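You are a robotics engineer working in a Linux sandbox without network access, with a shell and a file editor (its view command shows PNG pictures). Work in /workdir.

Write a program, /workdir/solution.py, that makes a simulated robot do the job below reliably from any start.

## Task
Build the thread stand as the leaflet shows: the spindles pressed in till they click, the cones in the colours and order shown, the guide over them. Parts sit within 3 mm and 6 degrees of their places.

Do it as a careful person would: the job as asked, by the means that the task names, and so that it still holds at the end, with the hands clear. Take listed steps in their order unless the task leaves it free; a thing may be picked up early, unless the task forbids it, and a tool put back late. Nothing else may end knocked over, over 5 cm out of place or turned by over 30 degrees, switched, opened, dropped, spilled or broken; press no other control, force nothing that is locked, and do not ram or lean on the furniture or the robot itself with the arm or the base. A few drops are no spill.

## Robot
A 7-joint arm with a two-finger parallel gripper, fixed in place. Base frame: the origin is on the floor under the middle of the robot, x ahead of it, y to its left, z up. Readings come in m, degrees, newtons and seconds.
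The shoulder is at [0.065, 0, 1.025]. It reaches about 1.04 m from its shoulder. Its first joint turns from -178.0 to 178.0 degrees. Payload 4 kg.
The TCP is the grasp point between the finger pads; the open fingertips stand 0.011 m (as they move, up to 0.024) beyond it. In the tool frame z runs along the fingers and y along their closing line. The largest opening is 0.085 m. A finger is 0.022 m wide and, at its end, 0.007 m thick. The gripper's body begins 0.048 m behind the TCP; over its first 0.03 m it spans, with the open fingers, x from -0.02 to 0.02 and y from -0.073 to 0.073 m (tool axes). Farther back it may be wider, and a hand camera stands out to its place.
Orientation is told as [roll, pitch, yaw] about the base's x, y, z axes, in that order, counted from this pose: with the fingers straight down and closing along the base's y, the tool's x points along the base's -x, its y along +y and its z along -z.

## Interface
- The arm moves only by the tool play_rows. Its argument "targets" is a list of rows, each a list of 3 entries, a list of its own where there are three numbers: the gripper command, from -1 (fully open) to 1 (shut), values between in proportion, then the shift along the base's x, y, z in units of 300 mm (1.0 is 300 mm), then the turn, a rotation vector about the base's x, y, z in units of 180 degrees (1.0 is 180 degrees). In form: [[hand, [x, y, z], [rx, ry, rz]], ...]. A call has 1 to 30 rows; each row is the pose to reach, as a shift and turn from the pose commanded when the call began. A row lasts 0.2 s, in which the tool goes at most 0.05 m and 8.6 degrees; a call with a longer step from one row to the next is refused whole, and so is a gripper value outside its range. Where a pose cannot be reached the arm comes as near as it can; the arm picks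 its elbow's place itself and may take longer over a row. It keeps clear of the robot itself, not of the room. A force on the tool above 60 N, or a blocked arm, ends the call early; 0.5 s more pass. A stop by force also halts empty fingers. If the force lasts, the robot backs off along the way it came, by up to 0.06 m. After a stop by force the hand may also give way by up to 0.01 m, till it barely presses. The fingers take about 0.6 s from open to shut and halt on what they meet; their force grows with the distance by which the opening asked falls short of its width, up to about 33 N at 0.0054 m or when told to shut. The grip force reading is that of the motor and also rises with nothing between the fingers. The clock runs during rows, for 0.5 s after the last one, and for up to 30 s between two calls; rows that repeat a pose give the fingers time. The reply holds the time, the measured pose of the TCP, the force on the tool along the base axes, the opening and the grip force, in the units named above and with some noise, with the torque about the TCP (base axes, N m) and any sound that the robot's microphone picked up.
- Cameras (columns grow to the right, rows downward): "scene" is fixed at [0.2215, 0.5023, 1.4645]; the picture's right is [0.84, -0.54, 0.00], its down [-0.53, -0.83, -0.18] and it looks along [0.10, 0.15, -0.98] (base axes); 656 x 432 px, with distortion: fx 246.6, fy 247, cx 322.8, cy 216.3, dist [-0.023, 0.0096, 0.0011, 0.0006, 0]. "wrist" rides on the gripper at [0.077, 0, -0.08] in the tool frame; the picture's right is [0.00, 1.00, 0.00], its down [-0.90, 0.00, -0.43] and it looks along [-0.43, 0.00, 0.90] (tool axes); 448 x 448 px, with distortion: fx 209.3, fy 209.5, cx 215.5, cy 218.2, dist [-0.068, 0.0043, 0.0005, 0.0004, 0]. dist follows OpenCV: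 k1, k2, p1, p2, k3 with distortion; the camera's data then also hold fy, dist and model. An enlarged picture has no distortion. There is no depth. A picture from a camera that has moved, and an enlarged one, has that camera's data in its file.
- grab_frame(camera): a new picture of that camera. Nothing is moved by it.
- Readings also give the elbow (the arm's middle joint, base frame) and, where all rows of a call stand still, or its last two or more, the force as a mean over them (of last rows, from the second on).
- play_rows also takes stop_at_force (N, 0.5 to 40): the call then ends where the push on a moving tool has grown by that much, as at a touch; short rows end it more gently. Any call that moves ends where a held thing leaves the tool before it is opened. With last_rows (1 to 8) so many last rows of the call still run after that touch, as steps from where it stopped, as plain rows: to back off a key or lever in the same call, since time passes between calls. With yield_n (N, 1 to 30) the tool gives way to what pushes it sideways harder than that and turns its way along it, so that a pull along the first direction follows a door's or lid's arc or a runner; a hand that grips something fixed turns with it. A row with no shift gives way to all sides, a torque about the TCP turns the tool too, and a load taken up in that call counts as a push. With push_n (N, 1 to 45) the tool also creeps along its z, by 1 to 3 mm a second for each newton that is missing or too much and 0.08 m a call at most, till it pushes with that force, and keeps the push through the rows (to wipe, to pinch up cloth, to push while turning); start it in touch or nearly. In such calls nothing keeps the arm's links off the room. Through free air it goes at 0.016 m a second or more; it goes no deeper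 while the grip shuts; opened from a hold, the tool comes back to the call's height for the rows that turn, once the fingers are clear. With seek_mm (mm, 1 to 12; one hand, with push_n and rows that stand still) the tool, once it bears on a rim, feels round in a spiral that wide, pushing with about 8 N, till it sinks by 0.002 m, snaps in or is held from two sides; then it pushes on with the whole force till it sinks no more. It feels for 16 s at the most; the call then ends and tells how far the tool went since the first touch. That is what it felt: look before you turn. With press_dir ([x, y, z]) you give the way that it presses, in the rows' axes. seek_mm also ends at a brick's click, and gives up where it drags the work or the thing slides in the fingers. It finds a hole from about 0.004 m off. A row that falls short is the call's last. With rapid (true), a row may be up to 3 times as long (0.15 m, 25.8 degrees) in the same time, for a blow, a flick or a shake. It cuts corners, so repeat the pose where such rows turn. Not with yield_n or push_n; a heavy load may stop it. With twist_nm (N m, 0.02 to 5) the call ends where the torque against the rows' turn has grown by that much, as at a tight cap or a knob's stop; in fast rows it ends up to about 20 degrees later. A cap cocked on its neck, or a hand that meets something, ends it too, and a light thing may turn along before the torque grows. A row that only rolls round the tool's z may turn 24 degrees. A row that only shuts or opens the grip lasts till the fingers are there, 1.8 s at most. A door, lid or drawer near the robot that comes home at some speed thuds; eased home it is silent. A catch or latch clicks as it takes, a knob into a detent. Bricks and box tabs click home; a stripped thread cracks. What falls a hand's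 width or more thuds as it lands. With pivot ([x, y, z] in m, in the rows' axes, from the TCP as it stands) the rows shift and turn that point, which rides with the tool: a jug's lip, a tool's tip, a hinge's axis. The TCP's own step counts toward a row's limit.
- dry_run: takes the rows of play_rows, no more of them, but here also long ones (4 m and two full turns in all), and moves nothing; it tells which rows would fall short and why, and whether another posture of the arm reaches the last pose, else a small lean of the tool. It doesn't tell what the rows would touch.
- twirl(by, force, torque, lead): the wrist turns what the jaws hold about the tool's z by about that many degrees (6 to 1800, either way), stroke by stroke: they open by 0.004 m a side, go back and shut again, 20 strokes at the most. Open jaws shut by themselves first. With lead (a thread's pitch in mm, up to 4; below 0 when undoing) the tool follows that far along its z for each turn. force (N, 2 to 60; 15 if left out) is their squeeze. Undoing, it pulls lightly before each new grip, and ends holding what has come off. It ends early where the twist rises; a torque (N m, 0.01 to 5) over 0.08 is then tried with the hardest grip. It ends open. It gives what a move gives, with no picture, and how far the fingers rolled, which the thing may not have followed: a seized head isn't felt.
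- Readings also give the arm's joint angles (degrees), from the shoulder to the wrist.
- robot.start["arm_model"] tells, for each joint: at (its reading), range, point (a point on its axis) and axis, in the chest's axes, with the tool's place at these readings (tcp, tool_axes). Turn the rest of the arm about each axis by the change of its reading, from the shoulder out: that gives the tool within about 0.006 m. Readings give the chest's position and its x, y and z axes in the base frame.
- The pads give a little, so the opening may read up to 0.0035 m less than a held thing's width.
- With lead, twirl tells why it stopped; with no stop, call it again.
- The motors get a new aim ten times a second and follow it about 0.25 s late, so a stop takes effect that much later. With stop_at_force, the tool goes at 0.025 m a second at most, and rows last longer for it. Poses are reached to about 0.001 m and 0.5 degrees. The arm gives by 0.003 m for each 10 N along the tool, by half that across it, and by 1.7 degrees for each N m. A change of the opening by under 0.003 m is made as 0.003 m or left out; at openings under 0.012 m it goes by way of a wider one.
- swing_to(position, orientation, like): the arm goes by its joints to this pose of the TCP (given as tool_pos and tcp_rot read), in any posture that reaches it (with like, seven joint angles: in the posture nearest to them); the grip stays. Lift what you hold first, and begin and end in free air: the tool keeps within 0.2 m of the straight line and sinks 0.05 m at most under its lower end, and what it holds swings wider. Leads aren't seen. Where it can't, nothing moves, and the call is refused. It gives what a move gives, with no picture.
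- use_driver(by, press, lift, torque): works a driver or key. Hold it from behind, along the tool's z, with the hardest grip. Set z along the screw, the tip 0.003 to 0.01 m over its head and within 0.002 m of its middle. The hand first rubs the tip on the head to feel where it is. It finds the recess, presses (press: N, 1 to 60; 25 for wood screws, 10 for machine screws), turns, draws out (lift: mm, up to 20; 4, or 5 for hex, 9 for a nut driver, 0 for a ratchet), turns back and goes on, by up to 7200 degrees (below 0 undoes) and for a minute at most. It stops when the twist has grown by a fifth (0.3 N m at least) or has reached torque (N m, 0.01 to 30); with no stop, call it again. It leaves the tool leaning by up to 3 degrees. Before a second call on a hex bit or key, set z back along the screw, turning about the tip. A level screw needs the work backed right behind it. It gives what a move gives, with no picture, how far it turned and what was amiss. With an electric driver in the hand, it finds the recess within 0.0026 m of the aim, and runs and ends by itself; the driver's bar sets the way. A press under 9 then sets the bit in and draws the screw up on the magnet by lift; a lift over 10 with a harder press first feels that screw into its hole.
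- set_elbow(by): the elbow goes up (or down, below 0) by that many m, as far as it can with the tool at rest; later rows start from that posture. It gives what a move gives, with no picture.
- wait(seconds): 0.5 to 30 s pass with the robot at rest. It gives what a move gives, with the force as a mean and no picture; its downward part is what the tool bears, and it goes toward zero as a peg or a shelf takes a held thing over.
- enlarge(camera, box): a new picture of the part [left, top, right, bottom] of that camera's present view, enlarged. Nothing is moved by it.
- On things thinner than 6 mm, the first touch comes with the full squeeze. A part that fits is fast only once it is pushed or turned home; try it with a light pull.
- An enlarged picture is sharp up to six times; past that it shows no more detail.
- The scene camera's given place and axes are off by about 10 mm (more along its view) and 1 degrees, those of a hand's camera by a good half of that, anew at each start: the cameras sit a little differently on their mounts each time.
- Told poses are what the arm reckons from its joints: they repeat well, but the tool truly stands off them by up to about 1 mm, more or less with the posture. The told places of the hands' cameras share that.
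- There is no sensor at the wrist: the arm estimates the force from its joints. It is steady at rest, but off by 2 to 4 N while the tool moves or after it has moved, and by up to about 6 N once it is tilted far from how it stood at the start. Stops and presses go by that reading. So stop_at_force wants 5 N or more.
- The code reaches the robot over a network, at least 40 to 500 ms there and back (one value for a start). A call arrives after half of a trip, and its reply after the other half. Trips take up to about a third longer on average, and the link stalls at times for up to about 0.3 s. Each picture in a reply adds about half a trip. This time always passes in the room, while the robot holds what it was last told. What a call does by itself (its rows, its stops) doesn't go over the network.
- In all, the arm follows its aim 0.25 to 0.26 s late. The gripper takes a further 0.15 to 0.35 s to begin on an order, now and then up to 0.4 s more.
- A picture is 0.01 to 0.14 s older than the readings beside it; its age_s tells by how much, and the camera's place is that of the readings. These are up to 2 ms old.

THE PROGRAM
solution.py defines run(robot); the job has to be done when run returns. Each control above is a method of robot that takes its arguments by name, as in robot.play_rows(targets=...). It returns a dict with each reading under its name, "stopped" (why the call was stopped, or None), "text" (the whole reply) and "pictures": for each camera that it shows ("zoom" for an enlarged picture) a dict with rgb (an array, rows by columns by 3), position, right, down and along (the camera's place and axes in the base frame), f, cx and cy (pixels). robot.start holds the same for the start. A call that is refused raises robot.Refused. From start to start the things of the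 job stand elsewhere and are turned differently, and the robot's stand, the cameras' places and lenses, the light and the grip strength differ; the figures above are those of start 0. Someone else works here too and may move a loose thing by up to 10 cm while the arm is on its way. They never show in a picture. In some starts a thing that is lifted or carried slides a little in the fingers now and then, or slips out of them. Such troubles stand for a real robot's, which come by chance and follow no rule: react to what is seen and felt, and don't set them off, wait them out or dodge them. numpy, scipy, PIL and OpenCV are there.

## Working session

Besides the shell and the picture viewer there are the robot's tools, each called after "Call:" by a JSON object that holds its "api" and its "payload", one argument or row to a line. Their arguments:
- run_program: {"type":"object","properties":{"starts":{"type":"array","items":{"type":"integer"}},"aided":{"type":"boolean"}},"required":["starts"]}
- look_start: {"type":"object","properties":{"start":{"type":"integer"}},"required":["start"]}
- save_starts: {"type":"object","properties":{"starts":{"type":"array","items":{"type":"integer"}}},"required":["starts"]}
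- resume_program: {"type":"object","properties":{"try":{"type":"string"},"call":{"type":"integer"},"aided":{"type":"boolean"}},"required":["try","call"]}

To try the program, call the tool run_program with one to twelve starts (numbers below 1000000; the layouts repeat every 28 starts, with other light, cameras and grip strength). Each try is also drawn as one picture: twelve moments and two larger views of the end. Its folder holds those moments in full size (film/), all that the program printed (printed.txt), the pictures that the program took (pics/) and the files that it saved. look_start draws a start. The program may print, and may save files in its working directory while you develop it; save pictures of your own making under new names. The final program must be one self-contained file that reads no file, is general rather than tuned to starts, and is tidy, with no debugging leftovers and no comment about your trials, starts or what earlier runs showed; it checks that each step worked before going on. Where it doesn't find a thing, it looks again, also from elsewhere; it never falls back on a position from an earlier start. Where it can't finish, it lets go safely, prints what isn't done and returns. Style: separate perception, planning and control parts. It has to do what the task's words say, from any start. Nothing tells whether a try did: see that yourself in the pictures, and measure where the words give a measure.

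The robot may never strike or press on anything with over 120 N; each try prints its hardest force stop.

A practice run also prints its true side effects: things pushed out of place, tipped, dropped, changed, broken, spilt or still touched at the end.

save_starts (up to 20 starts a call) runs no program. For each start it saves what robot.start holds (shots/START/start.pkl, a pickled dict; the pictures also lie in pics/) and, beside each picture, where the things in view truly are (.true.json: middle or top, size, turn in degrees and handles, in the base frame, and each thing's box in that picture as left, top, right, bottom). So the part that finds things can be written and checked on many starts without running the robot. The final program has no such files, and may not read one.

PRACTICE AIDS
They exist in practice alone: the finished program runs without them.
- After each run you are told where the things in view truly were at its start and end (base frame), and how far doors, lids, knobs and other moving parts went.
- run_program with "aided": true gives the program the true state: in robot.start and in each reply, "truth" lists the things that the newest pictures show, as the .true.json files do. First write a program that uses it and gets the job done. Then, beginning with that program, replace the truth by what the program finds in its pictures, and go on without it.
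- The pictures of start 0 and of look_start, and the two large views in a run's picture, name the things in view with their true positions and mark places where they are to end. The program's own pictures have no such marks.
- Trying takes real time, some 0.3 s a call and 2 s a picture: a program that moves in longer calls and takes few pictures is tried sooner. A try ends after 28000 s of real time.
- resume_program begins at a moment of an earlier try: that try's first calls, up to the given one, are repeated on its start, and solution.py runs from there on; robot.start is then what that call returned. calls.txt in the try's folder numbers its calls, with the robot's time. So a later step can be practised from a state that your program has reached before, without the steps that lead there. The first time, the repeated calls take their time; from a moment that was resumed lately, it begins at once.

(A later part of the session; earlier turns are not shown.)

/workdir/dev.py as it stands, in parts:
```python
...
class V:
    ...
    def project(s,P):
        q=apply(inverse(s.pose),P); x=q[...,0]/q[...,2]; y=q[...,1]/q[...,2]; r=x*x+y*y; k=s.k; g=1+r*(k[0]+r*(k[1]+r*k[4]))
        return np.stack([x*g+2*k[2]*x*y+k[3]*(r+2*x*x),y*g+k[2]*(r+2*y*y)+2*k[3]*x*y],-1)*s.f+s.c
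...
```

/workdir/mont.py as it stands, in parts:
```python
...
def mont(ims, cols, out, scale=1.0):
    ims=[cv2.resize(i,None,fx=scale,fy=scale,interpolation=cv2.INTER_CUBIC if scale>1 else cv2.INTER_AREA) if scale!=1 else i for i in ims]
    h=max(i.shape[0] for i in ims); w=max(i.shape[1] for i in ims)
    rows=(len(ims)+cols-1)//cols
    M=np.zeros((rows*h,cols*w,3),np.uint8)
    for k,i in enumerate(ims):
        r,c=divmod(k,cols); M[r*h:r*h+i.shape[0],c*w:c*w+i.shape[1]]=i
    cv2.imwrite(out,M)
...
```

```bash
cd /workdir && cat dev.py explore_lib.py tab.py mont.py showlog.py py
```

```text
import sys,pickle,cv2,numpy as np
sys.path.insert(0,'/workdir'); sys.path.insert(0,'/workdir/src')
from a_geometry import *
from mont import mont
from scipy.optimize import least_squares
np.set_printoptions(suppress=True,linewidth=170,precision=3)
class V:
    def __init__(s,pic):
        s.pic=pic; s.rgb=pic['rgb']; A=np.column_stack([pic['right'],pic['down'],pic['along']]); u,_,vt=np.linalg.svd(A)
        s.told=pose(pic['position'],u@vt); s.mount=np.eye(4); s.f=np.array([pic['f'],pic.get('fy',pic['f'])]); s.c=np.array([pic['cx'],pic['cy']],float)-0.5; s.k=np.array(pic.get('dist',[0]*5),float)
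        s.img=cv2.GaussianBlur(s.rgb.astype(np.float32),(0,0),0.7)
    @property
    def pose(s): return s.told@s.mount
    def project(s,P):
        q=apply(inverse(s.pose),P); x=q[...,0]/q[...,2]; y=q[...,1]/q[...,2]; r=x*x+y*y; k=s.k; g=1+r*(k[0]+r*(k[1]+r*k[4]))
        return np.stack([x*g+2*k[2]*x*y+k[3]*(r+2*x*x),y*g+k[2]*(r+2*y*y)+2*k[3]*x*y],-1)*s.f+s.c
    def ray(s,uv):
        K=np.array([[s.f[0],0,s.c[0]],[0,s.f[1],s.c[1]],[0,0,1]]); x=cv2.undistortPointsIter(np.array(uv,float).reshape(-1,1,2),K,s.k,None,None,(3,30,1e-8)).reshape(-1,2)
        return np.c_[x,np.ones(len(x))]@s.pose[:3,:3].T
    def onz(s,uv,z):
        d=s.ray(uv); e=s.pose[:3,3]; return e+d*((z-e[2])/d[:,2])[:,None]
def search(v,uv,n,w):
    off=np.arange(-w-1,w+1.01,0.5); t=n[:,::-1]*[1,-1]
    prof=0
    for k in (-1,0,1):
        xy=(uv[:,None]+n[:,None]*off[None,:,None]+k*t[:,None]).astype(np.float32)
        prof=prof+cv2.remap(v.img,xy[...,0],xy[...,1],cv2.INTER_CUBIC,borderMode=cv2.BORDER_REPLICATE)/3
    g=np.linalg.norm(prof[:,2:]-prof[:,:-2],axis=-1); o=off[1:-1]
    pk=(g[:,1:-1]>=g[:,:-2])&(g[:,1:-1]>g[:,2:]); sc=np.where(pk,np.sqrt(g[:,1:-1])*np.exp(-0.7*(o[1:-1]/w)**2),0); i=sc.argmax(1)+1; r=np.arange(len(uv))
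    a,b,c=g[r,i-1],g[r,i],g[r,i+1]; d=0.5*(a-c)/np.minimum(a-2*b+c,-1e-6)
    return o[i]+0.5*np.clip(d,-1,1),b*(sc.max(1)>0)
def overlay(v,items,scale=2,col=(0,0,255)):
    im=cv2.resize((255*(v.rgb[...,::-1]/255.)**0.7).astype(np.uint8),None,fx=scale,fy=scale,interpolation=cv2.INTER_CUBIC)
    for sh,T in items:
        P,_=sh.edges(apply(inverse(T),v.pose[:3,3])); 
        for u in v.project(apply(T,P)):
            if np.abs(u).max()<5000: cv2.circle(im,tuple(int(x) for x in np.round(((u+.5)*scale-.5)*16)),16,col,-1,cv2.LINE_AA,4)
    return im
def joint_fit(views,build,x0,widths,sig=None,verbose=True):
    """build(x) -> (mount, [(shape,pose,view idx list or None)])"""
    x=np.array(x0,float); x0=x.copy()
    for w in widths:
        mount,items=build(x); obs=[]
        for vi,v in enumerate(views):
            v.mount=mount
            for k,(sh,T,use) in enumerate(items):
                if use is not None and vi not in use: continue
                eye=apply(inverse(T),v.pose[:3,3]); hide=sh.hides; sh.hides=lambda e,p,margin=0:np.zeros(len(p),bool); P,D=sh.edges(eye); del sh.hides
                ok=~sh.hides(eye,P); W=apply(T,P); uv=v.project(W); t=unit(v.project(W+D@T[:3,:3].T*1e-4)-uv); n=t[:,::-1]*[1,-1]
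                q=apply(inverse(v.pose),W); H,Wd=v.rgb.shape[:2]
                ok&=(q[:,2]>0.02)&(np.abs(q[:,:2]/q[:,2:]).max(1)<1.5)&(uv>4).all(1)&(uv[:,0]<Wd-4)&(uv[:,1]<H-4)
                if ok.sum()<3: continue
                ww=max(1.5,w*MM*v.f[0]/np.median(q[ok,2])); d,g=search(v,uv[ok],n[ok],ww); good=g>4
                obs.append((vi,k,eye,np.where(ok)[0][good],(uv[ok]+n[ok]*d[:,None])[good],n[ok][good],len(P),np.sqrt(v.f[0]/210)))
        def res(x,split=False):
            mount,items=build(x); out=[]
            for vi,k,eye,idx,tg,n,N,s in obs:
                v=views[vi]; v.mount=mount; sh,T,_=items[k]; sh.hides=lambda e,p,margin=0:np.zeros(len(p),bool); P,_=sh.edges(eye); del sh.hides
                out.append(((v.project(apply(T,P[np.minimum(idx,len(P)-1)]))-tg)*n).sum(1)/s)
            if split: return out
            if sig is not None: out.append((x-x0)/sig*0.3)
            return np.concatenate(out)
        for it in range(5):
            f0=res(x); J=np.stack([(res(x+np.eye(len(x))[i]*1e-4)-f0)/1e-4 for i in range(len(x))],1); J[np.abs(J)>1e3]=0
            wt=1/(1+(f0/max(0.3,w*0.4))**2)
            if sig is not None: wt[-len(x):]=1
            H=J.T@(J*wt[:,None]); x=x-np.linalg.solve(H+1e-6*np.eye(len(x)),J.T@(wt*f0))
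    if verbose: print([(o[0],o[1],len(r),round(float(np.median(np.abs(r))),2)) for o,r in zip(obs,res(x,True))])
    for v in views: v.mount=build(x)[0]
    return x
def S(x): return nudge(np.r_[np.array(x[:3])*MM,np.array(x[3:6])*DEG])
import numpy as np, cv2, pickle, time
from scipy.spatial.transform import Rotation as Rot
R0=np.diag([-1.,1,-1])
def rot_of(rpy): return Rot.from_euler('xyz',rpy,degrees=True).as_matrix()@R0
def rpy_of(R): return Rot.from_matrix(R@R0).as_euler('xyz',degrees=True)
def tool_R(heading,tilt,cam_top=True):
    h=np.radians(heading); t=np.radians(tilt)
    d=np.array([np.cos(h),np.sin(h),0]); z=d*np.sin(t)+np.array([0,0,-np.cos(t)])
    x=d*np.cos(t)+np.array([0,0,np.sin(t)])
    if not cam_top: x=-x
    return np.column_stack([x,np.cross(z,x),z])
class Arm:
    def __init__(s,robot):
        s.r=robot; s.note(robot.start); s.hand=H(s.o['width']*1e3) if s.o['grip_force']<10 else 1; s.log=[]; s.cp=s.p; s.cR=s.R
    def note(s,o):
        s.o=o; s.p=np.array(o['tool_pos']); s.R=rot_of(o['tcp_rot']); return o
    def move(s,p,R=None,hand=None,step=0.04,astep=7,hold=0,**kw):
        if R is None: R=s.cR
        if hand is not None: s.hand=hand
        d=np.array(p)-s.cp; rv=Rot.from_matrix(R@s.cR.T).as_rotvec()
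        n=int(max(1,np.ceil(np.linalg.norm(d)/step),np.ceil(np.degrees(np.linalg.norm(rv))/astep)))
        if n+hold>30:
            s.move(s.cp+d/2,Rot.from_rotvec(rv/2).as_matrix()@s.cR,step=step,astep=astep); return s.move(p,R,step=step,astep=astep,hold=hold,**kw)
        rows=[[s.hand,(d*min(k,n)/n/0.3).tolist(),(rv*min(k,n)/n/np.pi).tolist()] for k in range(1,n+hold+1)]
        t=time.time(); o=s.note(s.r.play_rows(targets=rows,**kw))
        s.cp,s.cR=(np.array(p),R) if o['stopped'] is None else (s.p,s.R)
        print('move',inB(p),o.get('heard',''),'err',np.round((s.p-p)*1e3,1),np.round(np.degrees(Rot.from_matrix(s.R@R.T).as_rotvec()),2),o['stopped'] and o['stopped'][:20],np.round(o['joint angles']).astype(int).tolist(),o['wrist_force'],o['grip_force'],o['width'],'t',o['time_s'],'real %.1f'%(time.time()-t))
        return o
    def snap(s,tag,cam='wrist',box=None):
        t=time.time()
        o=s.r.grab_frame(camera=cam) if box is None else s.r.enlarge(camera=cam,box=box)
        pic=list(o['pictures'].values())[0]
        s.log.append(dict(tag=tag,pic=pic,p=s.p,R=s.R,truth=o.get('truth'),q=s.o['joint angles'],width=s.o['width']))
        return pic
    def save(s): pickle.dump(s.log,open('log.pkl','wb'))
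def rodr(a,t):
    K=np.array([[0,-a[2],a[1]],[a[2],0,-a[0]],[-a[1],a[0],0]]); return np.eye(3)+np.sin(t)*K+(1-np.cos(t))*K@K
class Kin:
    def __init__(s,st):
        m=st['arm_model']; C=np.array(st['chest axes']).T; c=np.array(st['chest position'])
        s.q0=np.radians(m['at']); s.lim=np.radians(m['range']); s.pt=np.array(m['point'])@C.T+c; s.ax=np.array(m['axis'])@C.T
        s.ax/=np.linalg.norm(s.ax,axis=1)[:,None]
        s.tcp=C@m['tcp']+c; s.R=C@np.array(m['tool_axes']).T
    def fk(s,q):
        R=np.eye(3); t=np.zeros(3); P=[];A=[]
        for i in range(7):
            P.append(R@s.pt[i]+t); A.append(R@s.ax[i])
            r=rodr(s.ax[i],q[i]-s.q0[i]); t=t+R@(s.pt[i]-r@s.pt[i]); R=R@r
        return R@s.tcp+t,R@s.R,np.array(P),np.array(A)
    def ik(s,p,R,q=None,it=100):
        if q is None: q=np.array([np.arctan2(p[1],p[0]-.06),.5,0,1.3,0,1.,0])
        q=np.array(q,float)
        for k in range(it):
            pp,RR,P,A=s.fk(q); e=np.r_[p-pp,0.3*Rot.from_matrix(R@RR.T).as_rotvec()]
            J=np.r_[np.cross(A,pp-P).T,0.3*A.T]
            Ji=J.T@np.linalg.inv(J@J.T+1e-4*np.eye(6))
            n=np.zeros(7); n[2]=-0.3*q[2]
            dq=Ji@e+(np.eye(7)-Ji@J)@n*(k<it-10)
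            q=np.clip(q+dq*min(1,0.4/np.abs(dq).max()),s.lim[:,0],s.lim[:,1])
            if np.abs(dq).max()<1e-4: break
        return q,np.linalg.norm(e)
def swing(a,K,p,R):
    q,e=K.ik(np.array(p),R); t=time.time()
    try:
        o=a.note(a.r.swing_to(position=list(map(float,p)),orientation=rpy_of(R).tolist(),like=np.degrees(q).tolist()))
        a.cp,a.cR=np.array(p),R
        print('swing',np.round(np.degrees(q)),round(e,4),o['joint angles'],np.round((a.p-p)*1e3,1),o['stopped'],'t',o['time_s'],'real %.1f'%(time.time()-t))
    except a.r.Refused as x: print('refused',x)
def proj(pic,P):
    d=np.array(P)-pic['position']; x=d@pic['right']/(d@pic['along']); y=d@pic['down']/(d@pic['along'])
    k=pic.get('dist',[0]*5); r=x*x+y*y; s=1+k[0]*r+k[1]*r*r
    return np.array([pic['cx']+pic['f']*x*s,pic['cy']+pic.get('fy',pic['f'])*y*s])
def zoom_at(a,tag,pic,P,half,cam='wrist'):
    u=proj(pic,P); H,W=pic['rgb'].shape[:2]
    u=np.clip(u,half,[W-half,H-half])
    return a.snap(tag,cam,[int(u[0]-half),int(u[1]-half),int(u[0]+half),int(u[1]+half)])
ex=np.array([.70711,-.70711,0]); ey=np.array([.70711,.70711,0]); ez=np.array([0,0,1.])
def B(x,y,z): return np.array([0.232,0.515,0.75])+(ex*x+ey*(y+0.7)+ez*z)*1e-3
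def H(w): return float(np.clip(1-2*w/85.,-1,1))
def extra(o): 
    print('     ',{k:v for k,v in o.items() if k not in ('text','truth','pictures','chest position','chest axes','elbow','joint angles','tool_pos','tcp_rot','time_s','stopped','width',"joints allow a turn about the tool's z of")})
def tru(o,name):
    for t in o.get('truth',[]):
        if name in t['name']:
            d=(np.array(t['centre'])-B(0,0,0))*1e3; print('      true',t['name'],np.round([d@ex,d@ey,d[2]]),t['yaw'],t['tilt'])

def inB(p):
    d=(np.array(p)-B(0,0,0))*1e3; return np.round([d@ex,d@ey,d[2]],1)
def tru(o,name,near=None):
    for t in o.get('truth',[]):
        if name in t['name'] and (near is None or np.linalg.norm((t['centre']-near)[:2])<0.03): print('      true',t['name'],inB(t['centre']),t['yaw'],t['tilt'])
import json, pickle, numpy as np, sys
for s in map(int,sys.argv[1:]):
    th={}
    for c in ('scene','wrist'):
        for t in json.load(open(f'shots/{s}/pics/000_{c}.true.json'))['things']:
            th[(t['name'],tuple(t['centre']))]=t
    d=pickle.load(open(f'shots/{s}/start.pkl','rb'))
    b=[t for t in th.values() if 'board' in t['name']]
    ba=[t for t in th.values() if 'base' in t['name']]
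    if not b:
        if not ba:
            sp=[t for t in th.values() if t['name']=='spindle']; m=np.mean([t['centre'] for t in sp],0); a=np.radians(sp[0]['yaw'])
            ba=[dict(centre=m-0.2495*np.array([np.cos(a),np.sin(a),0])-0.027*np.array([-np.sin(a),np.cos(a),0]),yaw=sp[0]['yaw'],foot_top_z=sp[0]['foot_top_z'])]
        a=np.radians(ba[0]['yaw']); b=[dict(centre=list(np.array(ba[0]['centre'])-0.078*np.array([-np.sin(a),np.cos(a),0])),yaw=ba[0]['yaw'],foot_top_z=[ba[0]['foot_top_z'][0]-.01])]
    print('== ',s,'tool',d['tool_pos'],'cam',d['pictures']['scene']['position'], 'board',[(np.round(t['centre'],3).tolist(),t['yaw'],t['foot_top_z'][0]) for t in b])
    b=b[0]; a=np.radians(b['yaw']); R=np.array([[np.cos(a),np.sin(a)],[-np.sin(a),np.cos(a)]])
    L=[]
    for t in sorted(th.values(),key=lambda t:t['name']):
        if t is b or t['name']=='spindle' and t['tilt']==0 and L and L[-1].startswith('spi'): continue
        p=R@(np.array(t['centre'][:2])-b['centre'][:2])
        L.append(f"{t['name'].replace('thread ','').replace('cone ','').replace(' cone','')[:5]}({p[0]*1e3:.0f},{p[1]*1e3:.0f},{(t['centre'][2]-b['foot_top_z'][0])*1e3:.0f}"+(f" T{t['tilt']}" if t['tilt'] else '')+(f" y{(t['yaw']-b['yaw']+180)%360-180:.0f}" if t['tilt'] or t['name'] in('thread guide','thread stand base') else '')+")")
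    print('   ',' '.join(L))
import sys, cv2, numpy as np
def mont(ims, cols, out, scale=1.0):
    ims=[cv2.resize(i,None,fx=scale,fy=scale,interpolation=cv2.INTER_CUBIC if scale>1 else cv2.INTER_AREA) if scale!=1 else i for i in ims]
    h=max(i.shape[0] for i in ims); w=max(i.shape[1] for i in ims)
    rows=(len(ims)+cols-1)//cols
    M=np.zeros((rows*h,cols*w,3),np.uint8)
    for k,i in enumerate(ims):
        r,c=divmod(k,cols); M[r*h:r*h+i.shape[0],c*w:c*w+i.shape[1]]=i
    cv2.imwrite(out,M)
if __name__=='__main__':
    out,cols,scale=sys.argv[1],int(sys.argv[2]),float(sys.argv[3])
    ims=[]
    for f in sys.argv[4:]:
        i=cv2.imread(f); cv2.putText(i,f[-32:],(3,14),0,0.45,(0,255,255),1); ims.append(i)
    mont(ims,cols,out,scale)
import sys,pickle,cv2,numpy as np
from mont import mont
L=pickle.load(open(sys.argv[1]+'/log.pkl','rb')); cols=int(sys.argv[2]); sc=float(sys.argv[3]); idx=[int(x) for x in sys.argv[4:]] or range(len(L))
ims=[]
for i in idx:
    im=L[i]['pic']['rgb'][...,::-1].copy(); im=(255*(im/255.)**0.75).astype(np.uint8); cv2.putText(im,f"{i} {L[i]['tag']}",(3,14),0,0.5,(0,255,255),1); ims.append(im)
mont(ims,cols,'tmp/m1.png',sc)
#!/bin/bash
PYTHONPATH=/workdir:/workdir/src:$PYTHONPATH exec python3 "$@"
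```

View /workdir/start0/pics/000_scene.png

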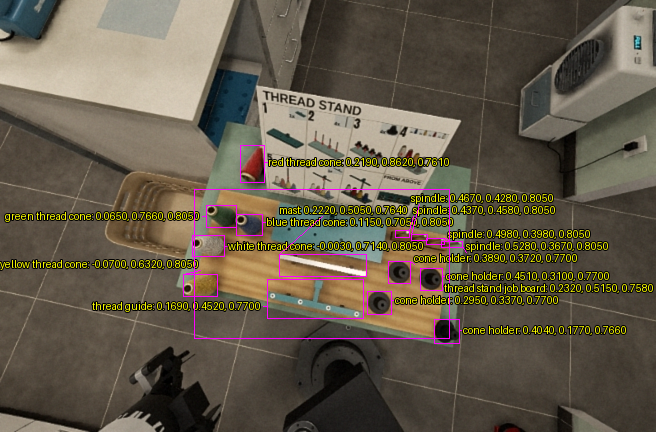

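View /workdir/start0/pics/000_wrist.png

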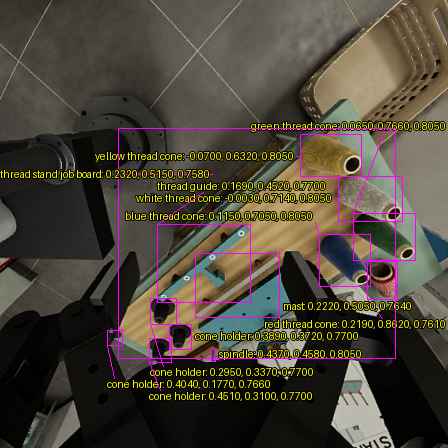

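```bash
cd /workdir && ./py tab.py $(seq 0 27); ./py showlog.py runs/006_start0 4 1; cp tmp/m1.png tmp/m6.png; ./py showlog.py runs/011_start0 4 1; ls runs
```

```text
==  0 tool [-0.0402, 0.4585, 1.0252] cam [0.2215 0.5023 1.4645] board [([0.232, 0.515, 0.758], -45.0, 0.74)]
    blue(-217,52,65) holde(170,-81,30) holde(361,-117,26 T12 y160) holde(212,10,30) holde(300,10,30) green(-296,59,65) mast(-0,-14,24 T90 y-87) red(-255,236,21 T97 y-14) spind(185,105,65) guide(-0,-89,30 y0) white(-307,-25,65) yello(-296,-131,65)
==  1 tool [0.3263, 0.3237, 1.0465] cam [0.0515 0.6451 1.4647] board [([0.338, 0.48, 0.758], -45.0, 0.74)]
    blue(-210,9,65) holde(212,-91,30) holde(322,-115,30) holde(212,10,30) holde(359,32,26 T13 y156) mast(-0,-14,24 T90 y-86) red(-210,104,65) spind(185,105,65) guide(1,-90,30 y0) stand(-0,78,33 y0) white(-321,-68,65) yello(-212,-71,65)
==  2 tool [0.433, 0.1548, 1.0778] cam [0.2253 0.4973 1.465 ] board [([0.338, 0.55, 0.805], -45.0, 0.74)]
    blue(-282,-118,65) holde(212,-90,30) holde(300,-90,30) holde(213,10,30) holde(338,-7,30) mast(0,-14,24 T90 y-86) red(-210,104,65) spind(185,105,65) guide(0,-89,30 y0) white(-302,-20,65) yello(-187,-84,65)
==  3 tool [0.1856, 0.4126, 1.0625] cam [0.3935 0.6438 1.3073] board [([0.267, 0.55, 0.758], -45.0, 0.74)]
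    blue(-210,11,65) holde(176,-54,30) holde(305,-107,30) holde(209,47,30) holde(339,49,30) mast(-0,-14,24 T90 y-89) red(-370,-22,57 T5 y-144) spind(185,105,65) guide(0,-89,30 y0) stand(0,78,33 y0) white(-249,-61,65) yello(-170,-91,65)
==  4 tool [0.5018, 0.0077, 0.9942] cam [0.0578 0.5042 1.3066] board [([0.303, 0.444, 0.805], -45.0, 0.74)]
    blue(-173,-85,65) holde(255,-63,30) holde(354,-80,27 T15 y108) holde(212,10,30) holde(361,19,26 T12 y173) mast(0,-14,24 T90 y-85) red(-211,105,65) spind(185,105,65) guide(-1,-90,30 y0) white(-334,-38,65) yello(-312,-115,65)
==  5 tool [0.4998, 0.0167, 1.0759] cam [0.399  0.6423 1.466 ] board [([0.303, 0.444, 0.805], -45.0, 0.74)]
    blue(-210,10,65) holde(233,-104,30) holde(325,-120,30) holde(212,9,30) holde(319,20,30) mast(1,-14,24 T90 y-86) red(-210,105,65) spind(185,105,65) guide(-0,-90,30 y0) white(-330,-94,65) yello(-173,-113,65)
==  6 tool [0.0951, 0.4504, 1.0147] cam [0.0552 0.6472 1.306 ] board [([0.302, 0.515, 0.758], -45.0, 0.74)]
    blue(-225,27,65) holde(181,-92,30) holde(350,-122,28 T17 y23) holde(212,10,30) holde(316,23,30) mast(1,-13,24 T90 y-87) red(-291,230,21 T97 y1) spind(186,105,65) guide(-4,-108,17 T21 y-179) stand(1,78,33 y0) white(-286,-111,65) yello(-210,-90,65)
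==  7 tool [-0.0487, 0.4569, 1.0091] cam [0.2181 0.4969 1.4647] board [([0.267, 0.479, 0.758], -45.0, 0.74)]
    blue(-272,168,56 T3 y143) holde(218,-78,30) holde(359,-107,26 T13 y-105) holde(211,11,30) holde(300,10,30) green(-295,60,65) mast(-1,-13,24 T90 y-86) red(-284,-30,65) spind(185,105,65) guide(-0,-89,30 y0) white(-335,-106,65) yello(-210,-90,65)
==  8 tool [0.4551, 0.2962, 1.0706] cam [0.3941 0.4962 1.4655] board [([0.196, 0.55, 0.805], -45.0, 0.74)]
    blue(-210,10,65) holde(185,-82,30) holde(349,-88,28 T17 y-60) holde(285,11,30) holde(269,166,25 T11 y-70) mast(0,-15,24 T90 y-86) red(-210,105,65) spind(185,105,65) guide(0,-90,30 y0) white(-288,-98,65) yello(-198,-68,65)
==  9 tool [0.2125, 0.4075, 1.0179] cam [0.2227 0.4998 1.4645] board [([0.338, 0.48, 0.758], -45.0, 0.74)]
    blue(-214,-13,65) holde(204,-104,30) holde(300,-91,30) holde(212,10,30) holde(313,168,25 T11 y-51) mast(-0,-14,24 T90 y-87) red(-282,230,21 T97 y165) spind(185,105,65) guide(1,-90,30 y0) stand(-0,78,33 y0) white(-295,-46,65) yello(-232,-117,65)
==  10 tool [0.2183, 0.4044, 1.0861] cam [0.3947 0.648  1.4654] board [([0.302, 0.444, 0.758], -45.0, 0.74)]
    blue(-271,-19,65) holde(185,-93,30) holde(356,-102,27 T14 y165) holde(221,49,30) holde(309,52,30) mast(1,-13,24 T90 y-87) red(-282,169,57 T6 y72) spind(185,106,65) guide(-0,-89,30 y0) stand(1,78,33 y0) white(-322,-115,65) yello(-177,-68,65)
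==  11 tool [0.1634, 0.45, 1.0259] cam [0.3955 0.6439 1.3058] board [([0.303, 0.515, 0.758], -45.0, 0.74)]
    blue(-210,9,65) holde(177,-105,30) holde(357,-121,27 T14 y87) holde(212,10,30) holde(314,16,30) mast(-0,-14,24 T90 y-86) red(-211,105,65) spind(185,105,65) guide(-1,-90,30 y0) stand(0,78,33 y0) white(-328,-51,65) yello(-218,-74,65)
==  12 tool [0.046, 0.4345, 1.0296] cam [0.2174 0.497  1.3043] board [([0.232, 0.515, 0.758], -45.0, 0.74)]
    blue(-181,-35,65) holde(191,-122,30) holde(354,36,27 T14 y114) holde(307,-74,30) holde(344,162,26 T12 y-6) mast(-0,-14,24 T90 y-85) red(-211,105,65) spind(185,105,65) guide(-0,-89,30 y0) stand(0,78,33 y0) white(-337,-28,65) yello(-289,-121,65)
==  13 tool [0.0857, 0.452, 1.0205] cam [0.0525 0.6507 1.464 ] board [([0.302, 0.444, 0.758], -45.0, 0.74)]
    blue(-210,11,65) holde(212,-116,30) holde(301,-90,30) holde(187,-33,30) holde(315,-4,30) green(-295,60,65) mast(1,-13,24 T90 y-85) red(-210,105,65) spind(185,106,65) guide(-0,-89,30 y0) white(-332,-47,65) yello(-243,-127,65)
==  14 tool [-0.0766, 0.4538, 1.0054] cam [0.3944 0.498  1.466 ] board [([0.196, 0.479, 0.758], -45.0, 0.74)]
    blue(-214,-42,65) holde(262,-79,30) holde(359,-108,26 T13 y29) holde(211,11,30) holde(300,11,30) green(-295,60,65) mast(-1,-13,24 T90 y-85) red(-269,139,65) spind(185,105,65) guide(45,-94,28 T6 y1) white(-328,-27,65) yello(-257,-127,65)
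==  15 tool [0.1987, 0.4146, 1.0413] cam [0.3988 0.5002 1.4643] board [([0.267, 0.48, 0.758], -45.0, 0.74)]
    blue(-209,10,65) holde(221,-124,30) holde(301,-90,30) holde(207,19,30) holde(335,38,30) mast(-0,-14,24 T90 y-86) red(-276,132,65) spind(185,105,65) guide(1,-90,30 y0) stand(-0,78,33 y0) white(-304,-21,65) yello(-209,-91,65)
==  16 tool [0.4779, 0.0921, 1.0261] cam [0.0556 0.5019 1.305 ] board [([0.196, 0.48, 0.805], -45.0, 0.74)]
    blue(-210,10,65) holde(234,-76,30) holde(352,-100,27 T16 y-47) holde(212,10,30) holde(300,11,30) mast(-0,-14,24 T90 y-86) red(-210,105,65) spind(185,105,65) guide(0,-90,30 y0) white(-286,-103,65) yello(-182,-71,65)
==  17 tool [0.347, 0.2534, 1.0382] cam [0.0583 0.6506 1.4668] board [([0.267, 0.55, 0.758], -45.0, 0.74)]
    blue(-210,11,65) holde(339,164,26 T12 y-160) holde(333,-12,30) holde(202,-49,30) holde(235,54,30) mast(-0,-14,24 T90 y-86) red(-197,113,65) spind(185,105,65) guide(0,-89,30 y0) stand(0,78,33 y0) white(-299,-67,65) yello(-210,-90,65)
==  18 tool [0.454, 0.2987, 1.0562] cam [0.2251 0.5025 1.4654] board [([0.232, 0.586, 0.805], -45.0, 0.74)]
    blue(-201,17,65) holde(183,-106,30) holde(307,-106,30) holde(204,49,30) holde(311,3,30) mast(-0,-14,24 T90 y-86) red(-210,104,65) spind(185,105,65) guide(-23,-68,17 T21 y0) white(-309,-80,65) yello(-209,-90,65)
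==  19 tool [0.3838, 0.2686, 1.0286] cam [0.0548 0.5039 1.4651] board [([0.338, 0.55, 0.758], -45.0, 0.74)]
    blue(-302,-125,65) holde(264,-107,30) holde(363,-123,26 T12 y-107) holde(212,10,30) holde(363,54,26 T12 y173) mast(-0,-14,24 T90 y-85) red(-211,105,65) spind(185,105,65) guide(0,-89,30 y0) stand(0,78,33 y0) white(-296,-45,65) yello(-180,-105,65)
==  20 tool [0.4298, 0.1636, 1.0247] cam [0.0584 0.5037 1.3069] board [([0.302, 0.444, 0.758], -45.0, 0.74)]
    blue(-210,11,65) holde(212,-89,30) holde(305,-110,30) holde(212,10,30) holde(298,52,30) mast(1,-13,24 T90 y-86) red(-210,105,65) spind(185,106,65) guide(-0,-89,30 y0) stand(1,78,33 y0) white(-304,-71,65) yello(-210,-90,65)
==  21 tool [0.4489, 0.3061, 1.0583] cam [0.0588 0.5008 1.4671] board [([0.338, 0.48, 0.758], -45.0, 0.74)]
    blue(-218,-7,65) holde(226,-120,30) holde(336,-81,30) holde(214,-2,30) holde(300,10,30) mast(-0,-14,24 T90 y-86) red(-213,83,65) spind(185,105,65) guide(1,-90,30 y0) stand(-0,78,33 y0) white(-326,-98,65) yello(-187,-113,65)
==  22 tool [0.463, 0.2844, 1.0401] cam [ 0.2275 -0.4941  1.4677] board [([0.622, -0.15, 0.805], 90.0, 0.74)]
    blue(-210,52,65) holde(186,-80,30) holde(359,-82,26 T13 y40) holde(249,35,30) holde(363,32,26 T12 y-114) mast(0,-14,24 T90 y-87) red(-290,169,55) spind(185,105,65) guide(0,-89,30 y0) stand(63,258,133) white(-312,-119,65) yello(-230,-116,65)
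==  23 tool [0.2362, 0.3945, 1.0462] cam [0.2161 0.6453 1.465 ] board [([0.303, 0.444, 0.758], -45.0, 0.74)]
    blue(-210,-12,65) holde(190,-109,30) holde(329,-112,30) holde(212,10,30) holde(332,21,30) mast(-0,-14,24 T90 y-86) red(-211,105,65) spind(185,105,65) guide(-1,-90,30 y0) stand(0,78,33 y0) white(-337,-107,65) yello(-183,-101,65)
==  24 tool [0.4559, 0.0632, 1.0574] cam [0.2215 0.6429 1.4656] board [([0.338, 0.55, 0.805], -45.0, 0.74)]
    blue(-309,-130,65) holde(201,-107,30) holde(354,-77,27 T15 y-90) holde(219,32,30) holde(358,-0,26 T13 y176) mast(0,-14,24 T90 y-86) red(-210,104,65) spind(185,105,65) guide(0,-89,30 y0) white(-186,-123,65) yello(-191,-35,65)
==  25 tool [0.262, 0.351, 1.0218] cam [0.0563 0.6499 1.4652] board [([0.338, 0.55, 0.758], -45.0, 0.74)]
    blue(-221,-62,65) holde(211,-90,30) holde(352,-76,27 T16 y-103) holde(212,10,30) holde(300,10,30) mast(-0,-14,24 T90 y-85) red(-211,105,65) spind(185,105,65) guide(0,-89,30 y0) stand(0,78,33 y0) white(-336,-94,65) yello(-325,-8,65)
==  26 tool [-0.041, 0.4423, 1.0306] cam [0.3966 0.4982 1.4642] board [([0.338, 0.55, 0.805], -45.0, 0.74)]
    blue(-210,10,65) holde(175,-124,30) holde(357,-106,26 T14 y126) holde(213,10,30) holde(330,35,30) mast(0,-14,24 T90 y-85) red(-210,104,65) spind(185,105,65) guide(0,-89,30 y0) white(-331,-118,65) yello(-336,-17,65)
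==  27 tool [0.188, 0.4135, 1.0392] cam [0.2229 0.6472 1.3053] board [([0.267, 0.479, 0.758], -45.0, 0.74)]
    blue(-217,-25,65) holde(192,-117,30) holde(300,-89,30) holde(212,-16,30) holde(339,23,30) mast(-1,-13,24 T90 y-88) red(-264,221,21 T97 y-23) spind(185,105,65) guide(13,-74,17 T21 y178) stand(-1,78,33 y0) white(-339,-37,65) yello(-185,-124,65)
002_start1
004_start0
005_start0
006_start0
008_start0
009_start0
010_start0
011_start0
```

View /workdir/tmp/m6.png

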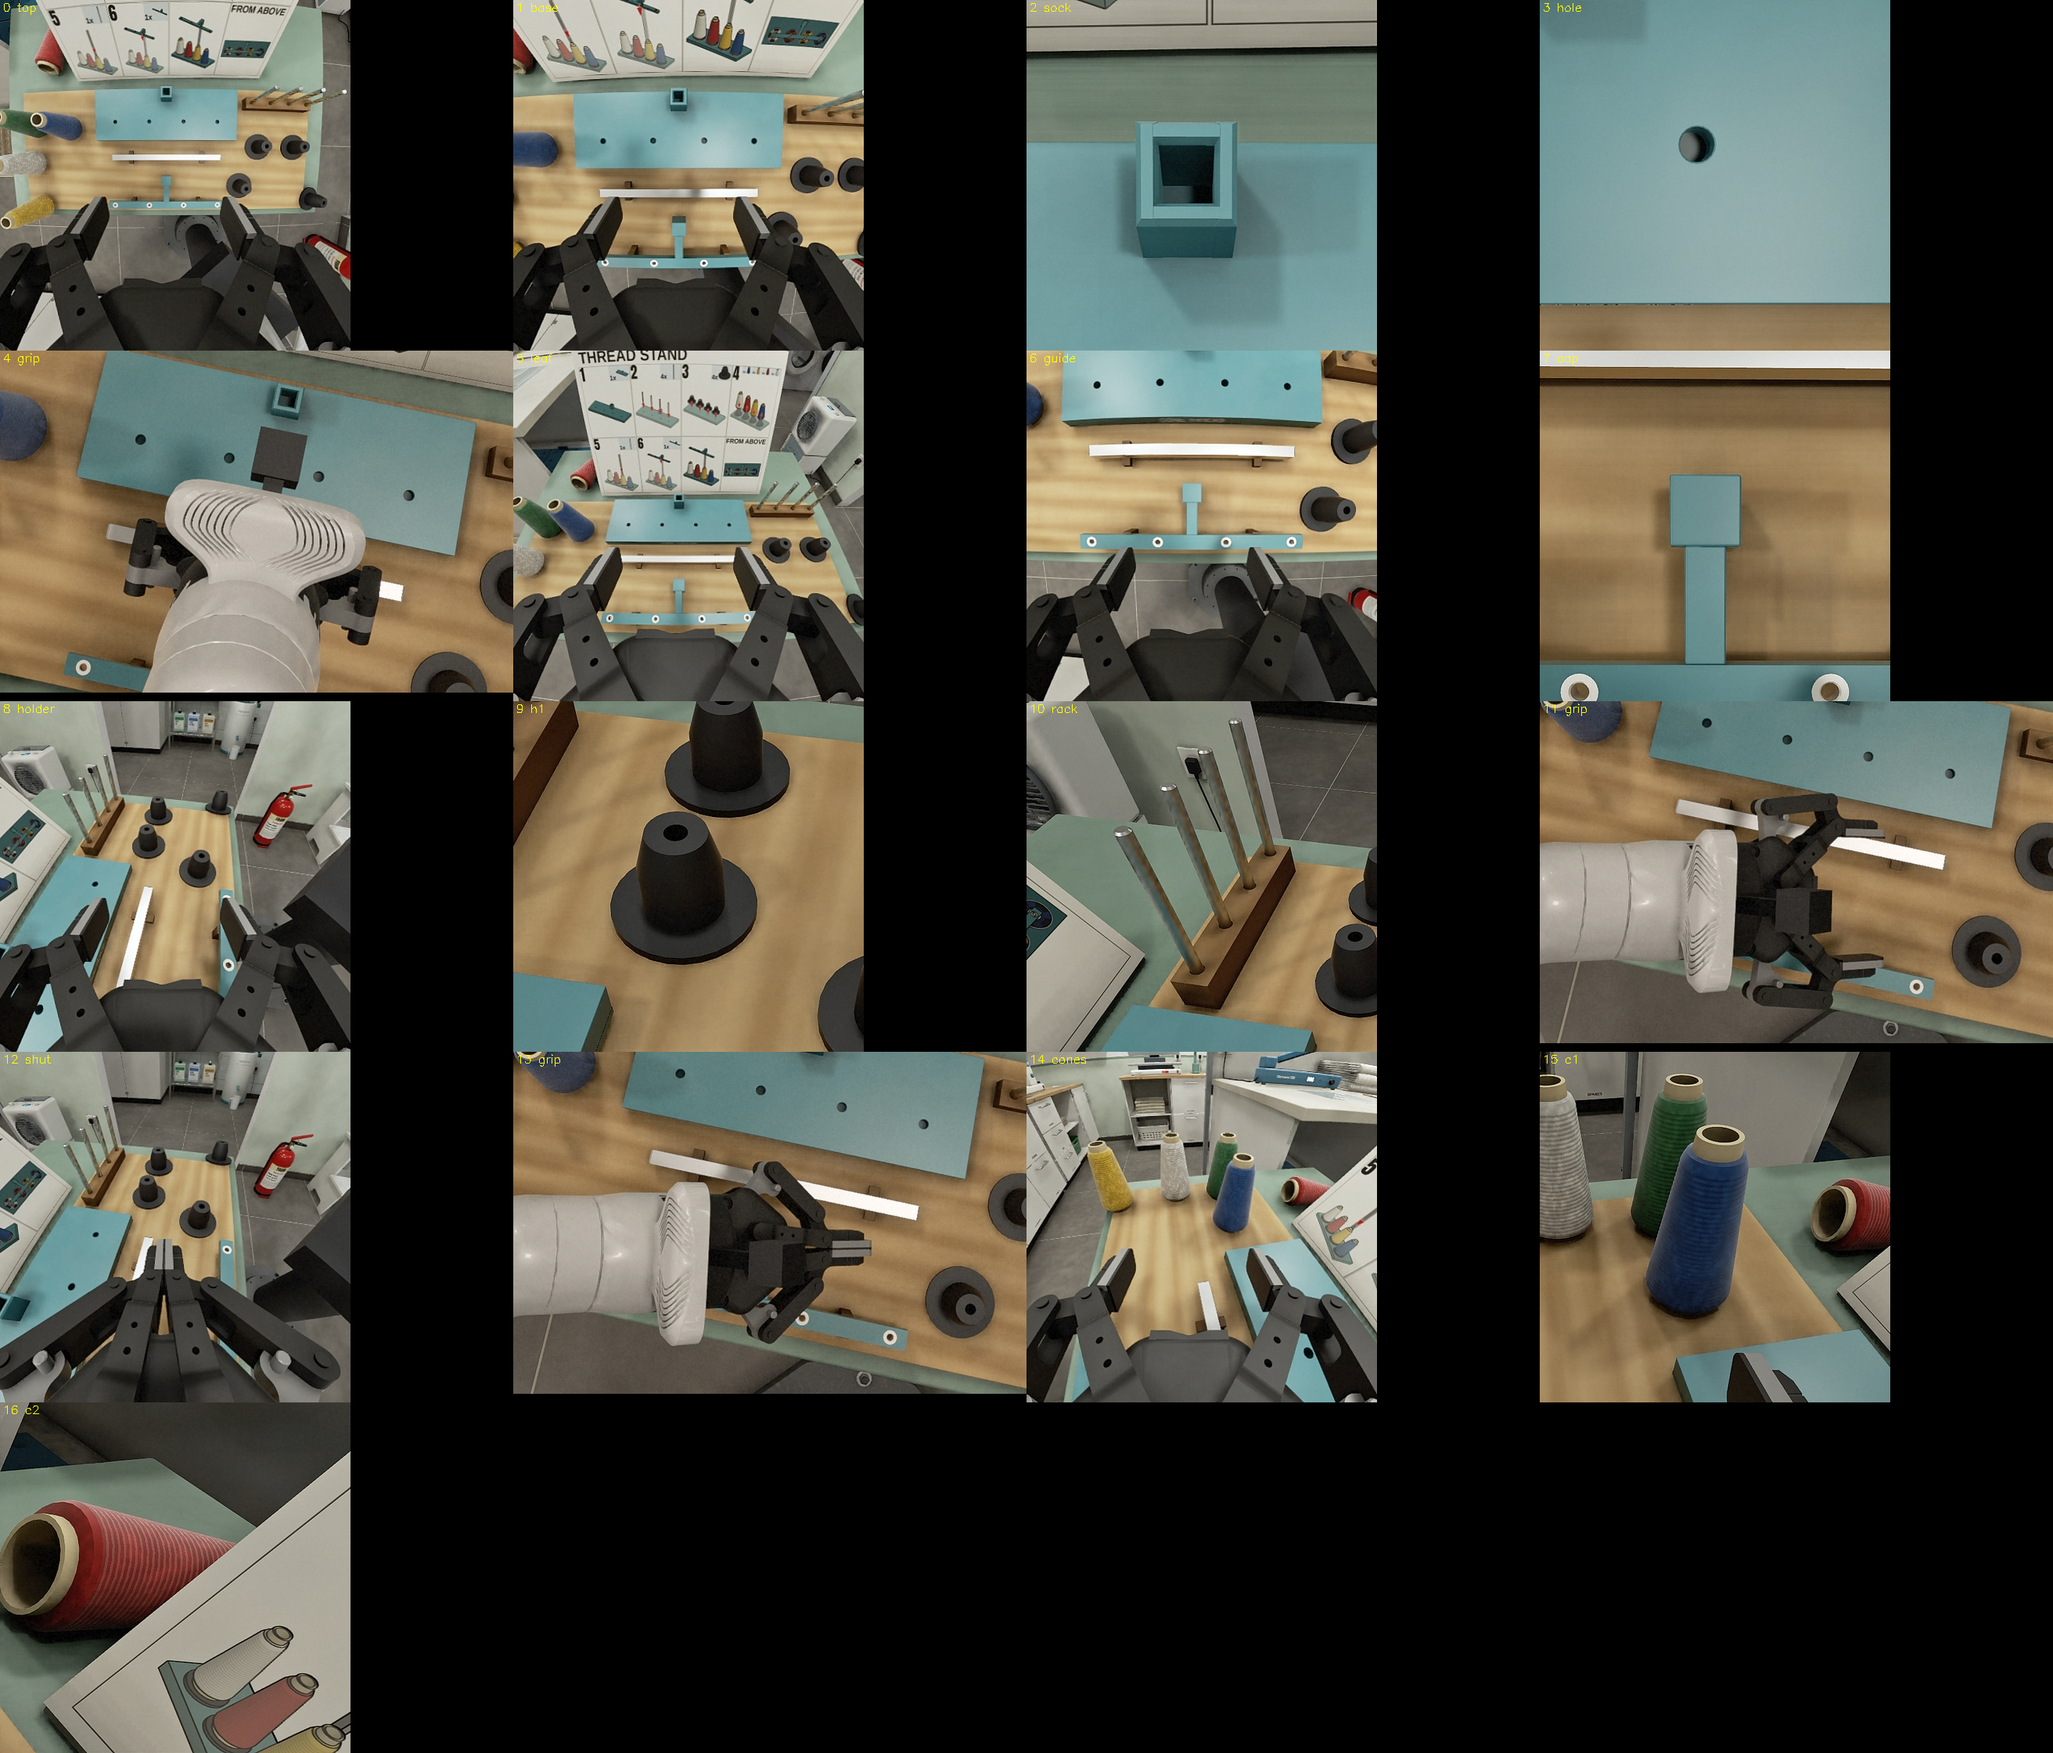

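View /workdir/tmp/m1.png

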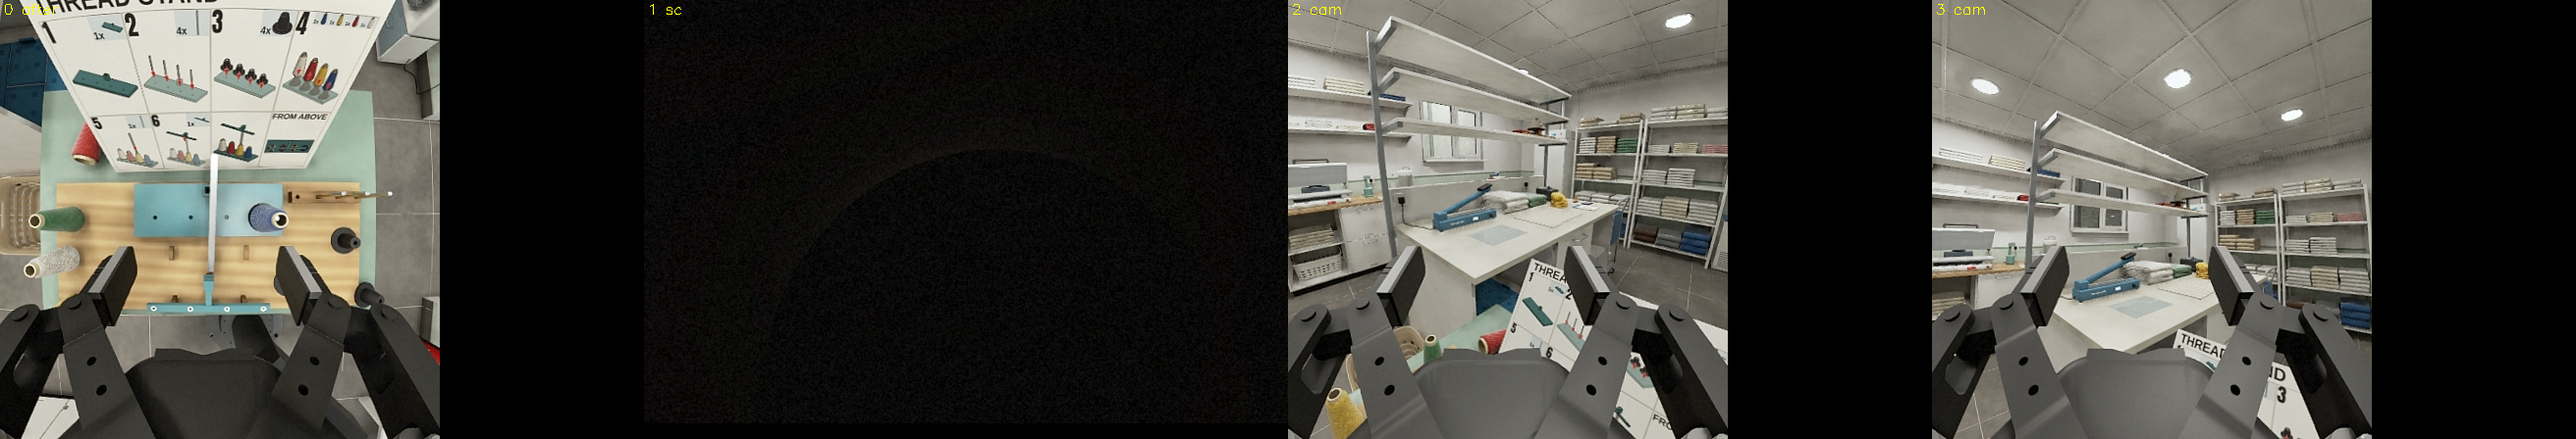

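```bash
cd /workdir && cat > tmp/crop.py <<'E'
import sys,pickle,cv2,numpy as np,json
from dev import *
ims=[]
for s in map(int,sys.argv[1:]):
    d=pickle.load(open(f'shots/{s}/start.pkl','rb')); v=V(d['pictures']['scene'])
    th=json.load(open(f'shots/{s}/pics/000_scene.true.json'))['things']
    m=[t for t in th if t['name']=='mast'] or th
    c=np.array(m[0]['centre']); a=np.radians(-45 if s%28!=22 else 90); ex=np.array([np.cos(a),np.sin(a),0]); ey=np.array([-np.sin(a),np.cos(a),0])
    X,Y=np.meshgrid(np.arange(-480,480,2.),np.arange(480,-240,-2.))
    P=c+X[...,None]*ex*1e-3+Y[...,None]*ey*1e-3; P[...,2]=0.75
    uv=v.project(P).astype(np.float32); im=cv2.remap(v.rgb[...,::-1].copy(),uv[...,0],uv[...,1],cv2.INTER_CUBIC); cv2.putText(im,str(s),(3,14),0,0.5,(0,255,255),1); ims.append(im)
mont(ims,4,'tmp/m1.png')
E
./py tmp/crop.py 0 1 2 3 4 5 6 7 8 9 10 11 12 14 18 22
```

```text
(no output)
```

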